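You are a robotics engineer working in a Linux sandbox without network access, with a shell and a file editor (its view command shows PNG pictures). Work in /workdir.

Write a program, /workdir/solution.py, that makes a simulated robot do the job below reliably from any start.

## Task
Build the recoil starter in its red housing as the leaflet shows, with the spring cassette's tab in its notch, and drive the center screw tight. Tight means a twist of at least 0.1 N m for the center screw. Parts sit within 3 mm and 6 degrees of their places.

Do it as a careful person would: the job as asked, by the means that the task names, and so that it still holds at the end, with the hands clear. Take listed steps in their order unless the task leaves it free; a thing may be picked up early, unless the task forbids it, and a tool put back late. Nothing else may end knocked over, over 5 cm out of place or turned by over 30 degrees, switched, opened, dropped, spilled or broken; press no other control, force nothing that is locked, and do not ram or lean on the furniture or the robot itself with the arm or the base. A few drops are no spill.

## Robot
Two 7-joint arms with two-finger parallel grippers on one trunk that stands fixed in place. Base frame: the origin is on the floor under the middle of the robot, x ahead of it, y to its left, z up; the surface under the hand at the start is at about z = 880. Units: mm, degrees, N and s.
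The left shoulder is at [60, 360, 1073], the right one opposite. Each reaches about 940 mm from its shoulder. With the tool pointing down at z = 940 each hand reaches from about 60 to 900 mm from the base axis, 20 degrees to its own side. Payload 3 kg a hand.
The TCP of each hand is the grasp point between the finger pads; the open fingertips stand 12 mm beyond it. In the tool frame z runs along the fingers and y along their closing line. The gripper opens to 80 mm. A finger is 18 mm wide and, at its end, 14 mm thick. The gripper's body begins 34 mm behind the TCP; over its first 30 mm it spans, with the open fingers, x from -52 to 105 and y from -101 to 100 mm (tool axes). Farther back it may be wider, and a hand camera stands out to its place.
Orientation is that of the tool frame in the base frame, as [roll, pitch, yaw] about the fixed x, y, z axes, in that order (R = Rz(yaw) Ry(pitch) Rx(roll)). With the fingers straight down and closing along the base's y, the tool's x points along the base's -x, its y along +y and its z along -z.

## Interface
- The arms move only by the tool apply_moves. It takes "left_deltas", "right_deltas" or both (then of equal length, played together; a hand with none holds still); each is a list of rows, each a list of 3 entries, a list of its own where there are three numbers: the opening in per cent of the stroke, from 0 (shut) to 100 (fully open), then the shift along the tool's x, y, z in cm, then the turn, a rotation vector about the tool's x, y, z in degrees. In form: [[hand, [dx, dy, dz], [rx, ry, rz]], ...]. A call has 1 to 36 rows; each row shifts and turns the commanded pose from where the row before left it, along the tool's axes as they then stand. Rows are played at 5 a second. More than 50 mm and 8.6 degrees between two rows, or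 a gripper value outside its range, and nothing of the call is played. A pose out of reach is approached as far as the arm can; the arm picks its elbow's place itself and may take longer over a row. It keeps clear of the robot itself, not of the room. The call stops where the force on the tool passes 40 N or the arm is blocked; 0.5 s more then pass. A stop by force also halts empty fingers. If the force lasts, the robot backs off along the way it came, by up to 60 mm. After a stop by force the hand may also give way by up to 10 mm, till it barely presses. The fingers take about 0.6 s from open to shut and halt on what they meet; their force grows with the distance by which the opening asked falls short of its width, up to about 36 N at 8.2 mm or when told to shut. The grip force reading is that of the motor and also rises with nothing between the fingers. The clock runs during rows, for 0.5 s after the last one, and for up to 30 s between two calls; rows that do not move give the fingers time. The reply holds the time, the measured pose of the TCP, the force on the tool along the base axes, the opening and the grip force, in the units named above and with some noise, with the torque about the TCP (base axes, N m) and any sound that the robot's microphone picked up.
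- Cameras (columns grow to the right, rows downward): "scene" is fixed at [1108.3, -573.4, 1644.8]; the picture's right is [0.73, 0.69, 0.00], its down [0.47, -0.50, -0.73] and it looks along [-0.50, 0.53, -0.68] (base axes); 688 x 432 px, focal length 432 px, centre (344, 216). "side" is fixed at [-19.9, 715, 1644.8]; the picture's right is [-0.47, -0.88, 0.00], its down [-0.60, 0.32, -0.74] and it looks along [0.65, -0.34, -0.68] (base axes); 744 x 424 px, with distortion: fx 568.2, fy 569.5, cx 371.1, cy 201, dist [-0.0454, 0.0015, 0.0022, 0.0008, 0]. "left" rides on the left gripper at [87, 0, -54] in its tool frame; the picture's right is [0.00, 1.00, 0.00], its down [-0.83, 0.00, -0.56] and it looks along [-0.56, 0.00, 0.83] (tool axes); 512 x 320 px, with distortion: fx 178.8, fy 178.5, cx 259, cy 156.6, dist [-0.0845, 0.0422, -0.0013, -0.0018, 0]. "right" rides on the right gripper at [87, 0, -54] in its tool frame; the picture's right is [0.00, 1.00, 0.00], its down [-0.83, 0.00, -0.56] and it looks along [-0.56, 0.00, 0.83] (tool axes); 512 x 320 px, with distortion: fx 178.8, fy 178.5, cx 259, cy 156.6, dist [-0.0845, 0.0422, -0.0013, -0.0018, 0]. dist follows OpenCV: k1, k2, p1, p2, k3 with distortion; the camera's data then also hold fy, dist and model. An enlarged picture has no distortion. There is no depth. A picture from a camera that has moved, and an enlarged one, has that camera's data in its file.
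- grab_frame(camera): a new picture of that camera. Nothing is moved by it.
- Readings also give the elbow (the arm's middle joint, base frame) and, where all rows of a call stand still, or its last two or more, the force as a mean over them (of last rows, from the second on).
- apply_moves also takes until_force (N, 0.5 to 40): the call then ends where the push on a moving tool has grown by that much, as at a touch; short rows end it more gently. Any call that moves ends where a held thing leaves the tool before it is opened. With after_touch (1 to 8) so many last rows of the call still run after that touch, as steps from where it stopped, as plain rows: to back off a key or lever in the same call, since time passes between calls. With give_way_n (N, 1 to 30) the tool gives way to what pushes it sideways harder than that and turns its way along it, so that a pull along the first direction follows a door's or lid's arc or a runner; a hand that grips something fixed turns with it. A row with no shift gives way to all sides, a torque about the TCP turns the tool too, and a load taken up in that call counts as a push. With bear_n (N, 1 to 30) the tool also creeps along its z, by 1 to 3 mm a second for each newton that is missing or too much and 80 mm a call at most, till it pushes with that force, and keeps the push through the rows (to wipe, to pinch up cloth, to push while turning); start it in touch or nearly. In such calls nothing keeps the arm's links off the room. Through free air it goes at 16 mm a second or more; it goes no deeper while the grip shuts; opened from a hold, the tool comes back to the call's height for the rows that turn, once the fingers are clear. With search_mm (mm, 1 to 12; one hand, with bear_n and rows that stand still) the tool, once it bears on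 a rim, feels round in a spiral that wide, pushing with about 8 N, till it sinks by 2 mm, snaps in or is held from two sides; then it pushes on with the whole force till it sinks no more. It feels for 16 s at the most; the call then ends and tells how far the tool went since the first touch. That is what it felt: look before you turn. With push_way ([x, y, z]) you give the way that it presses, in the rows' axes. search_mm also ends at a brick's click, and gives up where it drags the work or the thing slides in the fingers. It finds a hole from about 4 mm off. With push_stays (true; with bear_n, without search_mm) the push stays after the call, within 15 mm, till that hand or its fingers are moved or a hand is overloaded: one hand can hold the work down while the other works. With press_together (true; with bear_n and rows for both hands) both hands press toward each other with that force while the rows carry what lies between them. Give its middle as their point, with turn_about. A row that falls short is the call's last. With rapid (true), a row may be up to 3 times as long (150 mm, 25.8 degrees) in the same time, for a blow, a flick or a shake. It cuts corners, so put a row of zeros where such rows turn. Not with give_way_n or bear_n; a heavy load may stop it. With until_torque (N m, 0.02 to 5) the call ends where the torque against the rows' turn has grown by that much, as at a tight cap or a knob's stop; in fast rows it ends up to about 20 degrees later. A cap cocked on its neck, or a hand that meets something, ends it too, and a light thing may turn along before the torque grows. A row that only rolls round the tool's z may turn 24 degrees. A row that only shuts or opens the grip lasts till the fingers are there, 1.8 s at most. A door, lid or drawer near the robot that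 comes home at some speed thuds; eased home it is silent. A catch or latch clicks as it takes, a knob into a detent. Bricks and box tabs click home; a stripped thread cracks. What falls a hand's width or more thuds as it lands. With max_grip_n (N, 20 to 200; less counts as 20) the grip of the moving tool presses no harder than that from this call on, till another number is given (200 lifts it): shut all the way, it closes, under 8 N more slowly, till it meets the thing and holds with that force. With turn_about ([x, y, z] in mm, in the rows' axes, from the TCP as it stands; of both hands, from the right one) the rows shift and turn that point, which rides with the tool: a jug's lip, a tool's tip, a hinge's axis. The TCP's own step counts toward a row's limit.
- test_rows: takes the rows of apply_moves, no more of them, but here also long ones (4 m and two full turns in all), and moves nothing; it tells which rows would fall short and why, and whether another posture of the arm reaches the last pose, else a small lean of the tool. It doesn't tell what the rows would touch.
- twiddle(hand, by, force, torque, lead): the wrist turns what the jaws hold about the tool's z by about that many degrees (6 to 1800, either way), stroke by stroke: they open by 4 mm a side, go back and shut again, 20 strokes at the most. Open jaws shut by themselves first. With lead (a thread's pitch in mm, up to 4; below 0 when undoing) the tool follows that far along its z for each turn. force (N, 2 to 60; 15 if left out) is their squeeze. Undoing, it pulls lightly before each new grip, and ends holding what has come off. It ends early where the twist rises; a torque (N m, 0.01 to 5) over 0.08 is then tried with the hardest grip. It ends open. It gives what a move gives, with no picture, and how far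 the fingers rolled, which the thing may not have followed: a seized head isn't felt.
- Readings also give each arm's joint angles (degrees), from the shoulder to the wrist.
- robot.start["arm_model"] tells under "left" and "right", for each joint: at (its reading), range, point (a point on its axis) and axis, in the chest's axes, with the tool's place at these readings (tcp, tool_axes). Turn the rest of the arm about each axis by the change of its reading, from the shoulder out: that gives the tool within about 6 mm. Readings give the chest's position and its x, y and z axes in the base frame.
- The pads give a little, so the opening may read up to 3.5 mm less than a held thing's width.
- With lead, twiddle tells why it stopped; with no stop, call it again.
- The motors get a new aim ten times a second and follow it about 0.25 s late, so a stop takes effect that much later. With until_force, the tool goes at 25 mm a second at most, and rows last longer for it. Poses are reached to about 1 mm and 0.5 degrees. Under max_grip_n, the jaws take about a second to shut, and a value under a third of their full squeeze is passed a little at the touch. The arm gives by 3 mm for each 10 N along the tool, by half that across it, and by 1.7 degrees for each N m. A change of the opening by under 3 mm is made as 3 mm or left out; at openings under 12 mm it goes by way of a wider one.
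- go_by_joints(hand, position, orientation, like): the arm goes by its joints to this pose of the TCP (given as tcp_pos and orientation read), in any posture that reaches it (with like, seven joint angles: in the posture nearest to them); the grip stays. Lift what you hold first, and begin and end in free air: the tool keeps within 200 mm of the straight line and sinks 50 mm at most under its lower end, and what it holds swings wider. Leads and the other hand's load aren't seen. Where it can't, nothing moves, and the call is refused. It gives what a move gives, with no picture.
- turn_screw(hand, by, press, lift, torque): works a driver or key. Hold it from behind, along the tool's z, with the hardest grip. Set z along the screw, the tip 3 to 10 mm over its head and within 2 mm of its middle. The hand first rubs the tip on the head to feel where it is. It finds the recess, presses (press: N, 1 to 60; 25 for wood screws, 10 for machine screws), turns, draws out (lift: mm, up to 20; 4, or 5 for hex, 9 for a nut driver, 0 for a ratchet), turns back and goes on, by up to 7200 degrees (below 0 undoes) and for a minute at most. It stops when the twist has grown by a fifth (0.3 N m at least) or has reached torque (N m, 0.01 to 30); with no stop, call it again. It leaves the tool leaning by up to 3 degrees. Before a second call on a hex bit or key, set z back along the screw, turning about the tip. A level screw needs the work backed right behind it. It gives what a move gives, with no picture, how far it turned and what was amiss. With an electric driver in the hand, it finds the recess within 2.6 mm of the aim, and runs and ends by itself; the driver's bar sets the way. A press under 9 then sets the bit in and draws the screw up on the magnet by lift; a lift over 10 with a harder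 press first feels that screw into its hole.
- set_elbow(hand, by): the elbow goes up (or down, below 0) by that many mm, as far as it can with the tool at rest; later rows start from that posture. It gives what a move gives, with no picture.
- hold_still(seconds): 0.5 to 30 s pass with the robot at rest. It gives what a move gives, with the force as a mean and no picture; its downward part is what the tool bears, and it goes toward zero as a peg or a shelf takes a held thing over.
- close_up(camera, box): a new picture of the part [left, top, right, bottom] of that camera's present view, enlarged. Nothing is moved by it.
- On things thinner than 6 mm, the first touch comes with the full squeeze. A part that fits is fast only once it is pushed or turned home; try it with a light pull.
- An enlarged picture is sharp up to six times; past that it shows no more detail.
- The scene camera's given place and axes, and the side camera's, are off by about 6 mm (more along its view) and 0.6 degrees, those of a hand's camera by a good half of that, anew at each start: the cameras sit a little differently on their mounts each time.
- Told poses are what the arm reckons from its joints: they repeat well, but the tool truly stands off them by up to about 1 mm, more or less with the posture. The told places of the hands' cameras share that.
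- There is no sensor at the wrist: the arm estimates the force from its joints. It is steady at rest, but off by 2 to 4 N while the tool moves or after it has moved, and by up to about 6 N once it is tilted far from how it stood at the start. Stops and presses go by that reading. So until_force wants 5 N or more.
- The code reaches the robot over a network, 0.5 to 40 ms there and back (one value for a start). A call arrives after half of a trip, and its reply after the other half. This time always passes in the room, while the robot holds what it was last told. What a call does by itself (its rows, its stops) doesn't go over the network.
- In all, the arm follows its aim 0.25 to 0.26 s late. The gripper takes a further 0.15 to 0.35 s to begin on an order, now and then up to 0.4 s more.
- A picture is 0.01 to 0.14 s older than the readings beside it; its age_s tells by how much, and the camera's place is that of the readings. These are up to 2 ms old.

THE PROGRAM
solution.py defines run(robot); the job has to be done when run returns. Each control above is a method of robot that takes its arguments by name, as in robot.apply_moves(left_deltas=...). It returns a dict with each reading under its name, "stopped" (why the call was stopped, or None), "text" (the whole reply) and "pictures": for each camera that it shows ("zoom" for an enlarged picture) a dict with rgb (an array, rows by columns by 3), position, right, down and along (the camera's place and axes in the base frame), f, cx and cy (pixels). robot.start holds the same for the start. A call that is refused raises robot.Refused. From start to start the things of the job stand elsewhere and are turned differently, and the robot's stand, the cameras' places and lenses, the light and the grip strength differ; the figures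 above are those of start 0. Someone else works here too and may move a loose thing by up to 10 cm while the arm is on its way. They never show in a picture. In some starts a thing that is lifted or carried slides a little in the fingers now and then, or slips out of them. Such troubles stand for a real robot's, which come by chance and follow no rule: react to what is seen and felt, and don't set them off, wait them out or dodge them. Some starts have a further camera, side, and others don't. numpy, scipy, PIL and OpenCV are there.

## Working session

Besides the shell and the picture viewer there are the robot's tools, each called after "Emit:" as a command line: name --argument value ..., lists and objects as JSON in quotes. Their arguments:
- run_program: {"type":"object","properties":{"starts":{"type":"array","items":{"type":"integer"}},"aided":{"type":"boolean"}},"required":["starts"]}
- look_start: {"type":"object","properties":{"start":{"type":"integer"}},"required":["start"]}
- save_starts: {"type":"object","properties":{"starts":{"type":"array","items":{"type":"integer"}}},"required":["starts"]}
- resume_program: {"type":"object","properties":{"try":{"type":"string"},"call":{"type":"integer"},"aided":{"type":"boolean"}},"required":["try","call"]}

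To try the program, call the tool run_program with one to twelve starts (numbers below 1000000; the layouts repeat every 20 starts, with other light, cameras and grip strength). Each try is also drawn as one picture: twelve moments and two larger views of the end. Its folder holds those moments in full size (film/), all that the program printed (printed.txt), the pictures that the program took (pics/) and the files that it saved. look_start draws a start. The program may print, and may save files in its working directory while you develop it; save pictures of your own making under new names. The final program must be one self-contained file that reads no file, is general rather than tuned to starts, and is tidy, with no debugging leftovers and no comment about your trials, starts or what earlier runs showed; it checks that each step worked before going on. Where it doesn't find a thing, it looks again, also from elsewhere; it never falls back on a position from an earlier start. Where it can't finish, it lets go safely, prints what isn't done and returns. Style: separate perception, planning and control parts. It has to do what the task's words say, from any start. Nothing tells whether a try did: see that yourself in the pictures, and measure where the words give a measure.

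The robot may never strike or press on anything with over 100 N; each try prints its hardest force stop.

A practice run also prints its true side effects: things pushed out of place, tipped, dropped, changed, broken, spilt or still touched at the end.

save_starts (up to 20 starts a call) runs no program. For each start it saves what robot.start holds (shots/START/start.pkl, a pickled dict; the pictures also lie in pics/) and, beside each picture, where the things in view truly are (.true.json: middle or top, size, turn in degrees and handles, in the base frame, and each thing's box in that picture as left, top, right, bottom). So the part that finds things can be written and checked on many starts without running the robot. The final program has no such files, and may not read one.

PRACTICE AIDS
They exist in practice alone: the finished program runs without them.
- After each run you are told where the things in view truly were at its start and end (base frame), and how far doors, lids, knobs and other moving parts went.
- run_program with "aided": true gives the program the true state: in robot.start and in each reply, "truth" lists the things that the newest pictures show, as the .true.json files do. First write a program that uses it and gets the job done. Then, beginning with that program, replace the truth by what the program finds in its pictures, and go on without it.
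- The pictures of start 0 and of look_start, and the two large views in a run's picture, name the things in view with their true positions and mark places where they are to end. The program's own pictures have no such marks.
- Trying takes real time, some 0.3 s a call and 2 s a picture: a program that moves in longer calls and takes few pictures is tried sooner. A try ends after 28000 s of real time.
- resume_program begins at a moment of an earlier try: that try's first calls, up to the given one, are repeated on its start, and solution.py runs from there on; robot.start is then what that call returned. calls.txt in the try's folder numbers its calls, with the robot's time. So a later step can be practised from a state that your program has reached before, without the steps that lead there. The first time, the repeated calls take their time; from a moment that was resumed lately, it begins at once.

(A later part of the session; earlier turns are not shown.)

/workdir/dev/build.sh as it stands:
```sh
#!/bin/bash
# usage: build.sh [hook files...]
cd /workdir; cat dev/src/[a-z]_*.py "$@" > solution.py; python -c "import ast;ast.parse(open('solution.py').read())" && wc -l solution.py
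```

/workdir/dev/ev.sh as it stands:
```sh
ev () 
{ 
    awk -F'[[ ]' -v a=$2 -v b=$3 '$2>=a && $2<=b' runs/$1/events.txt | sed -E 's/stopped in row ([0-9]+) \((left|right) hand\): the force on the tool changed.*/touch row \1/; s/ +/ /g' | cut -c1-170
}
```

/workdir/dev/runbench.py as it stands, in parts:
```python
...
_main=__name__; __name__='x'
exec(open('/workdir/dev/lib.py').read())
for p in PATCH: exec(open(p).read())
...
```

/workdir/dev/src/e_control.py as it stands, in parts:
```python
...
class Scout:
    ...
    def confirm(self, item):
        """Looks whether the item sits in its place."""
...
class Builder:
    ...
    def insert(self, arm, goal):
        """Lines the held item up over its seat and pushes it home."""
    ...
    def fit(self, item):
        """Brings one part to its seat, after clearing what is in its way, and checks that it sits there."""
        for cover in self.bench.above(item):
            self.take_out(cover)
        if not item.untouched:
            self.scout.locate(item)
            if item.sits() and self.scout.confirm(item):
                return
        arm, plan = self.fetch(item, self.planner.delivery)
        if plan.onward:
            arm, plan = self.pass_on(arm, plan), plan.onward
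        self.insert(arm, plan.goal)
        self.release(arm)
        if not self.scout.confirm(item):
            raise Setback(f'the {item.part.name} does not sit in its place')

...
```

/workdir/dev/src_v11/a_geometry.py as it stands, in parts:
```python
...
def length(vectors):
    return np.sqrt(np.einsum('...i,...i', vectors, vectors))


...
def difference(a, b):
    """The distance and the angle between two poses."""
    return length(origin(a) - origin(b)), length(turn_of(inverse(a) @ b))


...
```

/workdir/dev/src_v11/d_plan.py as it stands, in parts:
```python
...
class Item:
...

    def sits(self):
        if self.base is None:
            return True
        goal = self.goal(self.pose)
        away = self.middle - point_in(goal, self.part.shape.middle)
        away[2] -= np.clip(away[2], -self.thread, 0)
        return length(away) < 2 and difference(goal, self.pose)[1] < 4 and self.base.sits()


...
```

```bash
cd /workdir; for s in $(seq 69 80); do echo -n "$s: "; grep -E "torque -?[0-9]" runs/062_start$s/events.txt | awk '{printf "%s ", $4} END {print ""}' | cut -c1-330; done; . dev/ev.sh; ev 062_start79 100 275 | grep -vE "settled|align" | cut -c1-165 | head -60
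```

```text
69: -0.15 -0.2 -0.12 -0.01 0.0 0.09 0.04 0.14 0.27 0.24 0.5 0.39 0.56 0.48 0.6 0.93 -0.06 
70: -0.03 -0.23 -0.33 -0.32 -0.15 -0.1 0.12 0.04 0.2 0.35 0.33 0.22 0.42 0.48 0.58 0.73 0.49 -0.17 
71: 0.04 -0.02 -0.03 0.2 0.18 0.29 0.29 0.44 0.39 0.5 0.7 0.77 0.85 0.09 
72: 0.25 0.07 0.21 0.06 0.05 0.23 0.37 0.35 0.24 0.41 0.45 0.56 0.57 0.48 0.64 0.64 0.78 -0.23 
73: 0.19 0.17 0.04 0.08 0.22 0.41 0.39 0.31 0.32 0.43 0.43 0.5 0.46 0.51 0.64 0.69 0.8 0.0 
74: -0.14 -0.2 -0.04 -0.28 -0.38 -0.08 0.01 0.23 0.31 0.54 0.59 0.82 -0.03 
75: 0.13 -0.08 -0.18 -0.13 -0.05 0.08 0.04 0.34 0.23 0.39 0.59 0.75 0.94 0.28 
76: 0.19 0.32 0.27 0.21 0.19 0.03 0.42 0.35 0.61 0.67 0.53 0.62 0.75 0.85 0.78 0.79 0.82 0.02 
77: -0.05 -0.02 0.15 -0.06 0.09 0.38 0.25 0.42 0.78 0.09 
78: -0.22 -0.1 -0.21 -0.04 0.11 0.22 0.28 0.59 0.03 
79: 0.17 0.09 0.05 0.24 0.23 0.19 0.56 0.73 0.73 0.61 0.75 0.91 0.85 0.89 1.13 0.33 
80: 0.07 0.09 0.01 0.17 0.35 0.4 0.41 0.52 0.64 0.78 0.76 0.78 0.67 0.9 0.07 
[102 156s] #17 identify rope reel examine sup 0.73 [803.8, 167.5, 887.7, 0.1, 0.2, 21.1] d [ 36.5 5.1 0.1 -0.1 -0.1 -178.9] 0.8s
[102 156s] DELIVERY rope reel ('left', 57.8, [-0.7, 0.2, 28.5, 22.8, 173.5, -1.0], 'cost', 3.2, 'goal', [767.6, -20.1, 902.6, 0.1, 0.0, 0.0], 'twist', np.float64(14.
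[105 161s] #18 track rope reel close_on sup 0.87 [803.1, 167.3, 887.7, 0.0, -0.1, 21.0] d [-0.8 -0.1 -0. 0. -0.2 -0.1] 0.2s
[112 170s] grip 55.8 33.1
[113 172s] TAKEN rope reel left [12. 46. 5. 72. -6. 58. 24.] tilt 0.0
[117 175s] #19 track rope reel measure_fit sup 0.84 [766.8, -19.5, 946.6, 0.2, -0.6, 0.3] d [ 0.3 0.5 0. -0.1 -0.7 0.2] 0.4s
[117 175s] #20 track housing refit_base sup 0.91 [768.0, -19.6, 887.8, 0.0, 0.0, 0.1] d [0.4 0.4 0.1 0. 0. 0.1] 0.5s
[119 178s] ! apply_moves ['stopped in row 1 (left hand): the held thing left the tool; the commanded pose is now the measured one']
[120 179s] PRINT Trying again: the rope reel slipped out of the fingers.
[128 192s] #21 track rim follow_board sup 0.69 [769.2, -21.6, 888.6, -0.0, -0.0, 0.0] d [ 0. -0. 0.9 -0. -0. -0.6] 0.2s
[134 196s] #24 track spring cassette inspect sup 0.14 [768.1, -19.0, 892.4, 1.0, 0.6, 1.4] d [-0.3 0.4 -0.6 0.5 1. 1.1] 0.5s
[136 199s] guess rope reel 44 [([771.0, -21.0, 929.0], 19, 0.52)] 0.3s
[140 203s] #25 identify rope reel examine sup 0.77 [769.4, -21.1, 930.7, 16.8, -11.4, 9.6] d [-1.8 -0.1 2.1 1.8 0.5 8.6] 2.2s
[140 203s] HOMING rope reel ('left', 57.8, [-0.6, 0.3, 28.5, 45.3, 169.2, -2.0], 'cost', 6.4, 'goal', [803.1, 167.3, 887.7, 0.0, -0.1, 21.0], 'twist', np.float64(6.0
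[144 215s] #26 track rope reel close_on sup 0.85 [768.6, -19.9, 930.1, 16.9, -11.7, 9.9] d [-0.8 1.3 -0.6 0.1 -0.3 0.3] 0.2s
[153 226s] grip 57.5 32.6
[154 227s] TAKEN rope reel left [ 30. 56. 7. 50. -29. 73. 21.] tilt 21.0
[161 238s] ! apply_moves ["touch row 10
[169 250s] #27 identify spring cassette examine sup 0.74 [769.6, -20.5, 893.6, -0.0, -0.1, -0.0] d [ -1.6 -1. -3.9 0.5 -1.6 173.4] 3.9s
[169 250s] SITS spring cassette False [1.6, -0.9, 0.9, -0.0, -0.1, -0.1]
[173 257s] #28 identify spring cassette examine sup 0.75 [769.7, -20.8, 893.8, 0.0, -0.1, -0.0] d [ 0.1 -0.3 0.2 0.1 -0.1 0. ] 4.0s
[173 257s] DELIVERY spring cassette ('right', 56, [0.0, 0.0, 17.5, 0.0, 180.0, 0.0], 'cost', 8.9, 'goal', [768.0, -19.6, 892.8, 0.0, 0.0, 0.1], 'twist', np.float64(2
[176 266s] #29 track spring cassette close_on sup 0.74 [769.5, -20.4, 894.0, -0.1, -0.2, -0.4] d [-0.2 0.4 0.2 -0.1 -0.1 -0.3] 0.2s
[185 277s] grip 55.1 33.0
[186 278s] TAKEN spring cassette right [30. 56. -8. 53. 6. 71. 24.] tilt 0.0
[187 280s] ! apply_moves ['stopped in row 3 (right hand): the held thing left the tool; the commanded pose is now the measured one']
[188 281s] PRINT Trying again: the spring cassette slipped out of the fingers.
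[195 287s] #30 track rim follow_board sup 0.95 [769.5, -20.9, 888.8, -0.0, -0.0, -0.0] d [ 0.8 0.2 1.1 -0.1 -0. -0.2] 0.2s
[197 289s] guess spring cassette 56 [([766.0, -23.0, 903.0], 0, 0.63), ([791.0, 109.0, 924.0], 41, 0.47), ([1049.0, -112.0, 891.0], 33, 0.29)] 4.1s
[201 296s] #31 identify spring cassette examine sup 0.76 [768.9, -21.4, 893.3, -0.0, -0.1, 0.1] d [ 2.6 1.4 -9.3 -0. -0.1 -0.9] 3.8s
[201 296s] SITS spring cassette False [0.9, -1.8, 0.5, -0.0, -0.2, 0.0]
[205 304s] #32 identify spring cassette examine sup 0.75 [768.7, -21.5, 893.7, -0.0, -0.1, 0.2] d [-0.2 -0.1 0.4 -0. 0.1 0.2] 3.7s
[205 304s] DELIVERY spring cassette ('right', 56, [0.0, 0.0, 17.5, 0.0, 180.0, 0.0], 'cost', 9.0, 'goal', [768.0, -19.6, 892.8, 0.0, 0.0, 0.1], 'twist', np.float64(2
[208 312s] #33 track spring cassette close_on sup 0.82 [768.5, -21.2, 894.3, -0.1, -0.3, -0.3] d [-0.1 0.3 0.6 -0.1 -0.2 -0.5] 0.2s
[217 323s] grip 55.1 33.6
[218 325s] TAKEN spring cassette right [30. 55. -8. 55. 7. 70. 24.] tilt 0.0
[222 326s] #34 track spring cassette measure_fit sup 0.83 [768.0, -19.6, 946.5, 0.4, 0.2, -0.0] d [-0.3 0. 0.1 -0. 0.3 0.3] 0.3s
[222 326s] #35 track housing refit_base sup 0.93 [769.1, -20.9, 889.2, -0.1, 0.0, -0.1] d [ 1. -1.3 1.4 -0.1 0. -0.2] 0.5s
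[229 341s] ! apply_moves ["touch row 36
[230 342s] INSERTED spring cassette [ 0.8 -0.1 0.1] [0.1, 0.2, 0.9]
[239 350s] #38 track spring cassette inspect sup 0.85 [769.2, -20.4, 894.6, -0.1, -0.8, -0.8] d [-0.6 0.5 0.3 0. -0.7 -0.3] 0.6s
[239 350s] SITS spring cassette True [0.2, 0.5, 0.4, -0.0, -0.8, -0.7]
[244 361s] #39 identify rope reel examine sup 0.71 [803.0, 167.4, 887.8, 0.1, 0.2, -159.3] d [ 0.3 0.2 -0.2 -0.6 -0.3 179.7] 2.1s
[244 361s] SITS rope reel False [-33.5, -188.3, -16.1, -0.2, 0.1, 20.8]
[248 367s] #40 identify rope reel examine sup 0.69 [802.7, 167.1, 887.8, 0.2, -0.1, -159.5] d [-0.3 -0.2 -0. -0.2 -0.1 -0.2] 2.1s
[248 367s] DELIVERY rope reel ('left', 57.8, [0.7, -0.2, 28.5, -177.6, 23.4, 7.8], 'cost', 3.3, 'goal', [769.1, -20.9, 904.2, 0.0, 0.1, 179.9], 'twist', np.float64(1
[251 373s] #41 track rope reel close_on sup 0.89 [803.0, 167.2, 887.7, 0.2, -0.0, -159.0] d [ 0.3 0.1 -0.1 0.1 0.1 0.4] 0.2s
[259 384s] grip 55.8 33.4
[260 385s] ! apply_moves ['stopped in row 5 (left hand): the held thing left the tool; the commanded pose is now the measured one']
[261 387s] PRINT Trying again: the rope reel slipped out of the fingers.
[269 400s] #42 track rim follow_board sup 0.95 [769.2, -21.2, 888.8, -0.1, -0.1, -0.1] d [ 0.1 -0. -0.4 -0. -0.1 -0.5] 0.2s
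[275 404s] #45 track spring cassette inspect sup 0.86 [769.3, -20.2, 894.9, 0.5, -1.5, -0.5] d [ 0.1 0.2 0.3 0.6 -0.7 0.3] 0.5s
[275 404s] SITS spring cassette True [0.2, 0.6, 0.7, 0.6, -1.5, -0.4]
```

```bash
cd /workdir; cat > /tmp/ed.py <<'E'
import sys; sys.path.insert(0,'/workdir/dev'); from edit import *
sub('d',"""    def sits(self):
""","""    def sits(self, reach=2, turn=4):
""")
sub('d',"return length(away) < 2 and difference(goal, self.pose)[1] < 4 and self.base.sits()","return length(away) < reach and difference(goal, self.pose)[1] < turn and self.base.sits()")
sub('e',"if item.sits() and self.scout.confirm(item):","if item.sits(reach=4.5, turn=8) and self.scout.confirm(item):")
E
python /tmp/ed.py; sed -i 's/def sits(self, reach=2, turn=4)/def sits(self, shift=2, turn=4)/; s/length(away) < reach and difference/length(away) < shift and difference/' dev/src/d_plan.py; sed -i 's/item.sits(reach=4.5, turn=8)/item.sits(shift=4.5, turn=8)/' dev/src/e_control.py; grep -n "sits" dev/src/* dev/hooks.py | cut -c1-200
```

```text
dev/src/d_plan.py:68:    def sits(self, shift=2, turn=4):
dev/src/d_plan.py:74:        return length(away) < shift and difference(goal, self.pose)[1] < turn and self.base.sits()
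dev/src/e_control.py:233:        """Learns from the fingers how the camera sits; tells whether they showed well."""
dev/src/e_control.py:401:        """Measures what the item sits on or is to sit on, with the item in this pose."""
dev/src/e_control.py:410:        """Measures an item that was put on its seat, and what it sits on; tells whether it showed there."""
dev/src/e_control.py:425:        """Looks whether the item sits in its place."""
dev/src/e_control.py:428:            item.seated = self.inspect(item) and item.sits()
dev/src/e_control.py:710:        """Brings one part to its seat, after clearing what is in its way, and checks that it sits there."""
dev/src/e_control.py:715:            if item.sits(shift=4.5, turn=8) and self.scout.confirm(item):
dev/hooks.py:54:_wrap(Item, 'sits', lambda r, dt, item: item.base and note('SITS', item.part.name, r, _v(inverse(item.goal(item.pose)) @ item.pose)))
```

```bash
cd /workdir; sed -i "54s/lambda r, dt, item:/lambda r, dt, item, **k:/" dev/hooks.py; grep -n "def _wrap" -A10 dev/hooks.py | cut -c1-160; dev/build.sh dev/hooks.py; . dev/ev.sh; for s in 74 76; do ev 062_start$s 0 999 | grep -E "INSERTED|DONE|twiddle|FETCHED" | cut -c1-130; done
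```

```text
10:def _wrap(owner, name, after):
11-    old = getattr(owner, name) if isinstance(owner, type) else owner[name]
12-    def new(*a, **k):
13-        t0 = time.process_time()
14-        r = old(*a, **k); after(r, time.process_time() - t0, *a, **k); return r
15-    if isinstance(owner, type): setattr(owner, name, new)
16-    else: owner[name] = new
17-def _call(r, dt, body, control, **k):
18-    _STATE['t'] = r.get('time_s', _STATE['t']); _STATE['n'] += 1
19-    extra = [l[:130] for l in r['text'].split('\n') if not l.startswith(('stops so far', 'left_', 'right_', 'chest', 'time_s', 'left joints', 'right joints')
20-    if extra and control != 'close_up': note('   !', control, extra)
2524 solution.py
[86 123s] INSERTED spring cassette [ 0.9 -0. -0. ] [-2.4, -0.4, -1.1]
[167 238s] INSERTED rope reel [-0. -0.5 0.5] [1.2, -1.2, 2.5]
[203 287s] INSERTED friction collar [ 0. -0.5 -0.3] [3.3, 0.2, 1.8]
[239 338s] INSERTED pawl [-0.4 -0. -0.4] [3.0, 0.0, 1.0]
[274 380s] INSERTED pawl [ 0.3 0.4 -0.1] [1.7, 0.1, 1.4]
[309 424s] INSERTED friction plate [ 0.1 -0. 0.1] [1.5, -0.3, 2.5]
[343 466s] INSERTED center screw [ 0.2 0.4 -0.1] [1.2, 0.5, 1.2]
[362 544s] ! twiddle ['fingers rolled: 972.0', 'strokes: 7']
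[379 619s] ! twiddle ['fingers rolled: 972.0', 'strokes: 7']
[391 666s] ! twiddle ['fingers rolled: 335.0', 'strokes: 5', 'stopped: it turns too hard, or the strokes slip, at about 0.18 N m']
[415 697s] FETCHED ('right', 32.5, [5.0, -0.0, 168.3, -163.1, 0.0, 76.1], 'cost', 14.0, 'goal', [768.2, -20.9, 952.8, -0.0, -0.0, 
[93 142s] INSERTED spring cassette [ 0.2 -0.6 0.3] [-1.5, -0.3, 6.0]
[173 259s] INSERTED rope reel [ 0.1 -0.5 0.4] [-4.3, 2.2, 3.6]
[211 310s] INSERTED friction collar [ 0.2 0.3 -0.2] [-0.3, -0.2, -0.8]
[244 359s] INSERTED pawl [-0.4 0.1 -0.5] [1.2, -0.2, 0.0]
[283 406s] INSERTED pawl [-0.1 -0. 0.1] [0.9, -0.5, -0.5]
[321 454s] INSERTED friction plate [ 0.3 -0.1 -0.1] [0.6, 0.2, 1.1]
[359 500s] INSERTED center screw [-0. 0.2 -0.5] [-2.8, -1.9, 1.2]
[377 578s] ! twiddle ['fingers rolled: 972.0', 'strokes: 7']
[394 657s] ! twiddle ['fingers rolled: 972.0', 'strokes: 7']
[411 717s] ! twiddle ['fingers rolled: 338.0', 'strokes: 6', 'stopped: it turns too hard, or the strokes slip, at about 0.19 N m']
[435 746s] FETCHED ('right', 32.5, [5.0, -0.0, 168.3, -163.1, 0.0, 76.1], 'cost', 13.5, 'goal', [768.8, -19.8, 951.7, -0.0, -0.0, 
```

```bash
cd /workdir; . dev/ev.sh; ev 062_start76 0 200 | grep -vE "settled|align" | cut -c1-150 | sed -n '22,62p'
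```

```text
[46 64s] guess pawl 4 [([763.0, -171.0, 898.0], 0, 0.52), ([951.0, -61.0, 876.0], 0, 0.44), ([954.0, -150.0, 881.0], 0, 0.39)] 0.2s
[50 70s] #6 identify pawl examine sup 0.75 [761.8, -171.9, 901.8, 0.0, -0.0, -0.3] d [-1.5 -0.8 4. 0. -0. -0.5] 0.6s
[50 70s] guess friction collar 3 [([954.0, 423.0, 871.0], 0, 0.31), ([681.0, 264.0, 886.0], 0, 0.28), ([681.0, 198.0, 900.0], 0, 0.28)] 0.4s
[50 70s] guess friction collar 4 [([852.0, -209.0, 873.0], 0, 0.66), ([762.0, -270.0, 900.0], 0, 0.31), ([760.0, -241.0, 923.0], 0, 0.22)] 0.4s
[54 75s] #7 identify friction collar examine sup 0.54 [837.1, -209.0, 890.7, -0.1, 0.0, -0.0] d [-14.6 -0.3 17.8 -0.1 0. -4.8] 1.0s
[58 79s] #8 identify friction collar examine sup 0.16 [758.3, -267.9, 906.1, 0.0, 0.0, 0.0] d [-3.9 1.7 6.2 0. 0. 10.1] 0.9s
[58 79s] guess center screw 3 [([938.0, 412.0, 878.0], 0, 0.66), ([808.0, 52.0, 901.0], 0, 0.64), ([832.0, 45.0, 862.0], 0, 0.23)] 0.2s
[58 79s] guess center screw 4 [([772.0, -271.0, 882.0], 0, 0.49), ([780.0, -154.0, 885.0], 0, 0.28), ([772.0, -193.0, 903.0], 0, 0.23)] 0.2s
[63 88s] #9 identify center screw examine sup 0.41 [808.4, 50.6, 899.5, -0.0, -0.0, 0.0] d [ 0.7 -1.8 -1.8 -0. -0. 10.5] 0.7s
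[68 98s] #10 identify center screw examine sup 0.72 [767.5, -270.3, 893.3, 0.0, 0.0, 0.0] d [-4.5 1.1 11.5 0. 0. 1.2] 0.4s
[73 107s] #11 identify spring cassette examine sup 0.70 [788.4, 271.9, 889.5, -0.0, 0.0, 54.7] d [ 0.4 0.2 0. -0.1 0.1 -0.2] 0.9s
[73 107s] DELIVERY spring cassette ('left', 56, [-0.8, 0.0, 17.5, 0.0, 175.0, -0.0], 'cost', 10.4, 'goal', [768.3, -19.7, 893.3, -0.2, -0.1, -0.2], 't
[76 114s] #12 track spring cassette close_on sup 0.82 [787.6, 272.0, 889.7, -0.3, 0.1, 54.7] d [-0.8 0.1 0.2 -0.2 -0. -0.1] 0.2s
[84 124s] grip 55.1 34.7
[85 126s] TAKEN spring cassette left [10. 40. -2. 82. -3. 56. 64.] tilt 0.0
[89 130s] #13 track spring cassette measure_fit sup 0.87 [766.8, -20.0, 946.9, -0.1, -0.7, 0.1] d [-0.1 -0. 0. 0.1 -0.7 0.1] 0.4s
[89 130s] #14 track housing refit_base sup 0.93 [768.2, -19.8, 889.3, -0.1, 0.0, -0.1] d [-0.1 -0. 1. -0.1 0. 0.1] 0.5s
[93 142s] INSERTED spring cassette [ 0.2 -0.6 0.3] [-1.5, -0.3, 6.0]
[103 156s] #17 track spring cassette inspect sup 0.77 [768.5, -20.1, 894.3, -0.3, -0.0, -0.2] d [ 0.1 0.2 -0.3 -0.3 0. 0.1] 0.6s
[103 156s] SITS spring cassette True [0.3, -0.4, 0.0, -0.3, -0.0, -0.1]
[108 165s] #18 identify rope reel examine sup 0.85 [769.7, 162.2, 889.7, 0.1, 0.1, -159.5] d [ 1.2 0.4 -1.7 0.2 1.1 -1.9] 0.8s
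[108 165s] DELIVERY rope reel ('left', 57.8, [0.7, -0.2, 28.5, -177.6, 23.4, 7.8], 'cost', 3.2, 'goal', [768.2, -19.8, 904.3, 0.0, 0.1, 179.9], 'twist
[111 171s] #19 track rope reel close_on sup 0.92 [768.4, 162.5, 889.9, 0.8, -0.1, -159.5] d [-1.3 0.3 0.2 -0.1 -0.5 0. ] 0.2s
[116 178s] grip 55.8 35.2
[117 179s] TAKEN rope reel left [12. 38. 6. 84. -7. 52. 25.] tilt 1.0
[121 183s] #20 track rope reel measure_fit sup 0.91 [767.8, -19.4, 947.2, 0.5, -0.4, -179.7] d [ 0. -0.2 -0.9 -0. -0.3 0.2] 0.4s
[121 183s] #21 track housing refit_base sup 0.90 [768.8, -20.1, 888.9, -0.1, -0.2, 0.0] d [ 0.6 -0.4 -0.4 -0.1 -0.2 0.1] 0.6s
[128 194s] ! apply_moves ["touch row 20
[129 195s] ! apply_moves ["touch row 5
[132 197s] #22 track rope reel measure_fit sup 0.94 [769.8, -20.3, 949.0, -0.6, 0.5, 179.8] d [ 0.3 0.3 0.6 0. -0.1 -0. ] 0.4s
[132 197s] #23 track housing refit_base sup 0.93 [769.2, -19.8, 889.2, -0.0, -0.1, 0.1] d [ 0.3 0.3 0.4 -0. -0.1 0.1] 0.5s
[136 205s] ! apply_moves ["touch row 19
[137 207s] ! apply_moves ["touch row 5
[140 209s] #24 track rope reel measure_fit sup 0.95 [770.3, -19.6, 947.6, 0.1, 0.3, -179.8] d [ 0.1 -0.2 -0.2 -0.1 -0. -0. ] 0.4s
[140 209s] #25 track housing refit_base sup 0.94 [769.5, -19.9, 889.4, -0.1, -0.2, -0.0] d [ 0.3 -0.1 0.1 -0.1 -0.2 -0.1] 0.6s
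[144 217s] ! apply_moves ["touch row 19
[145 219s] ! apply_moves ["touch row 6
[148 221s] #26 track rope reel measure_fit sup 0.93 [768.8, -19.3, 948.2, 0.0, 0.3, -179.7] d [-0.4 0. 0.3 0. 0. 0. ] 0.4s
[148 221s] #27 track housing refit_base sup 0.93 [769.4, -19.9, 889.6, -0.0, -0.2, 0.1] d [-0.1 -0. 0.2 -0. -0.2 0.1] 0.6s
[150 227s] ! apply_moves ["touch row 20
[151 228s] ! apply_moves ["touch row 5
```

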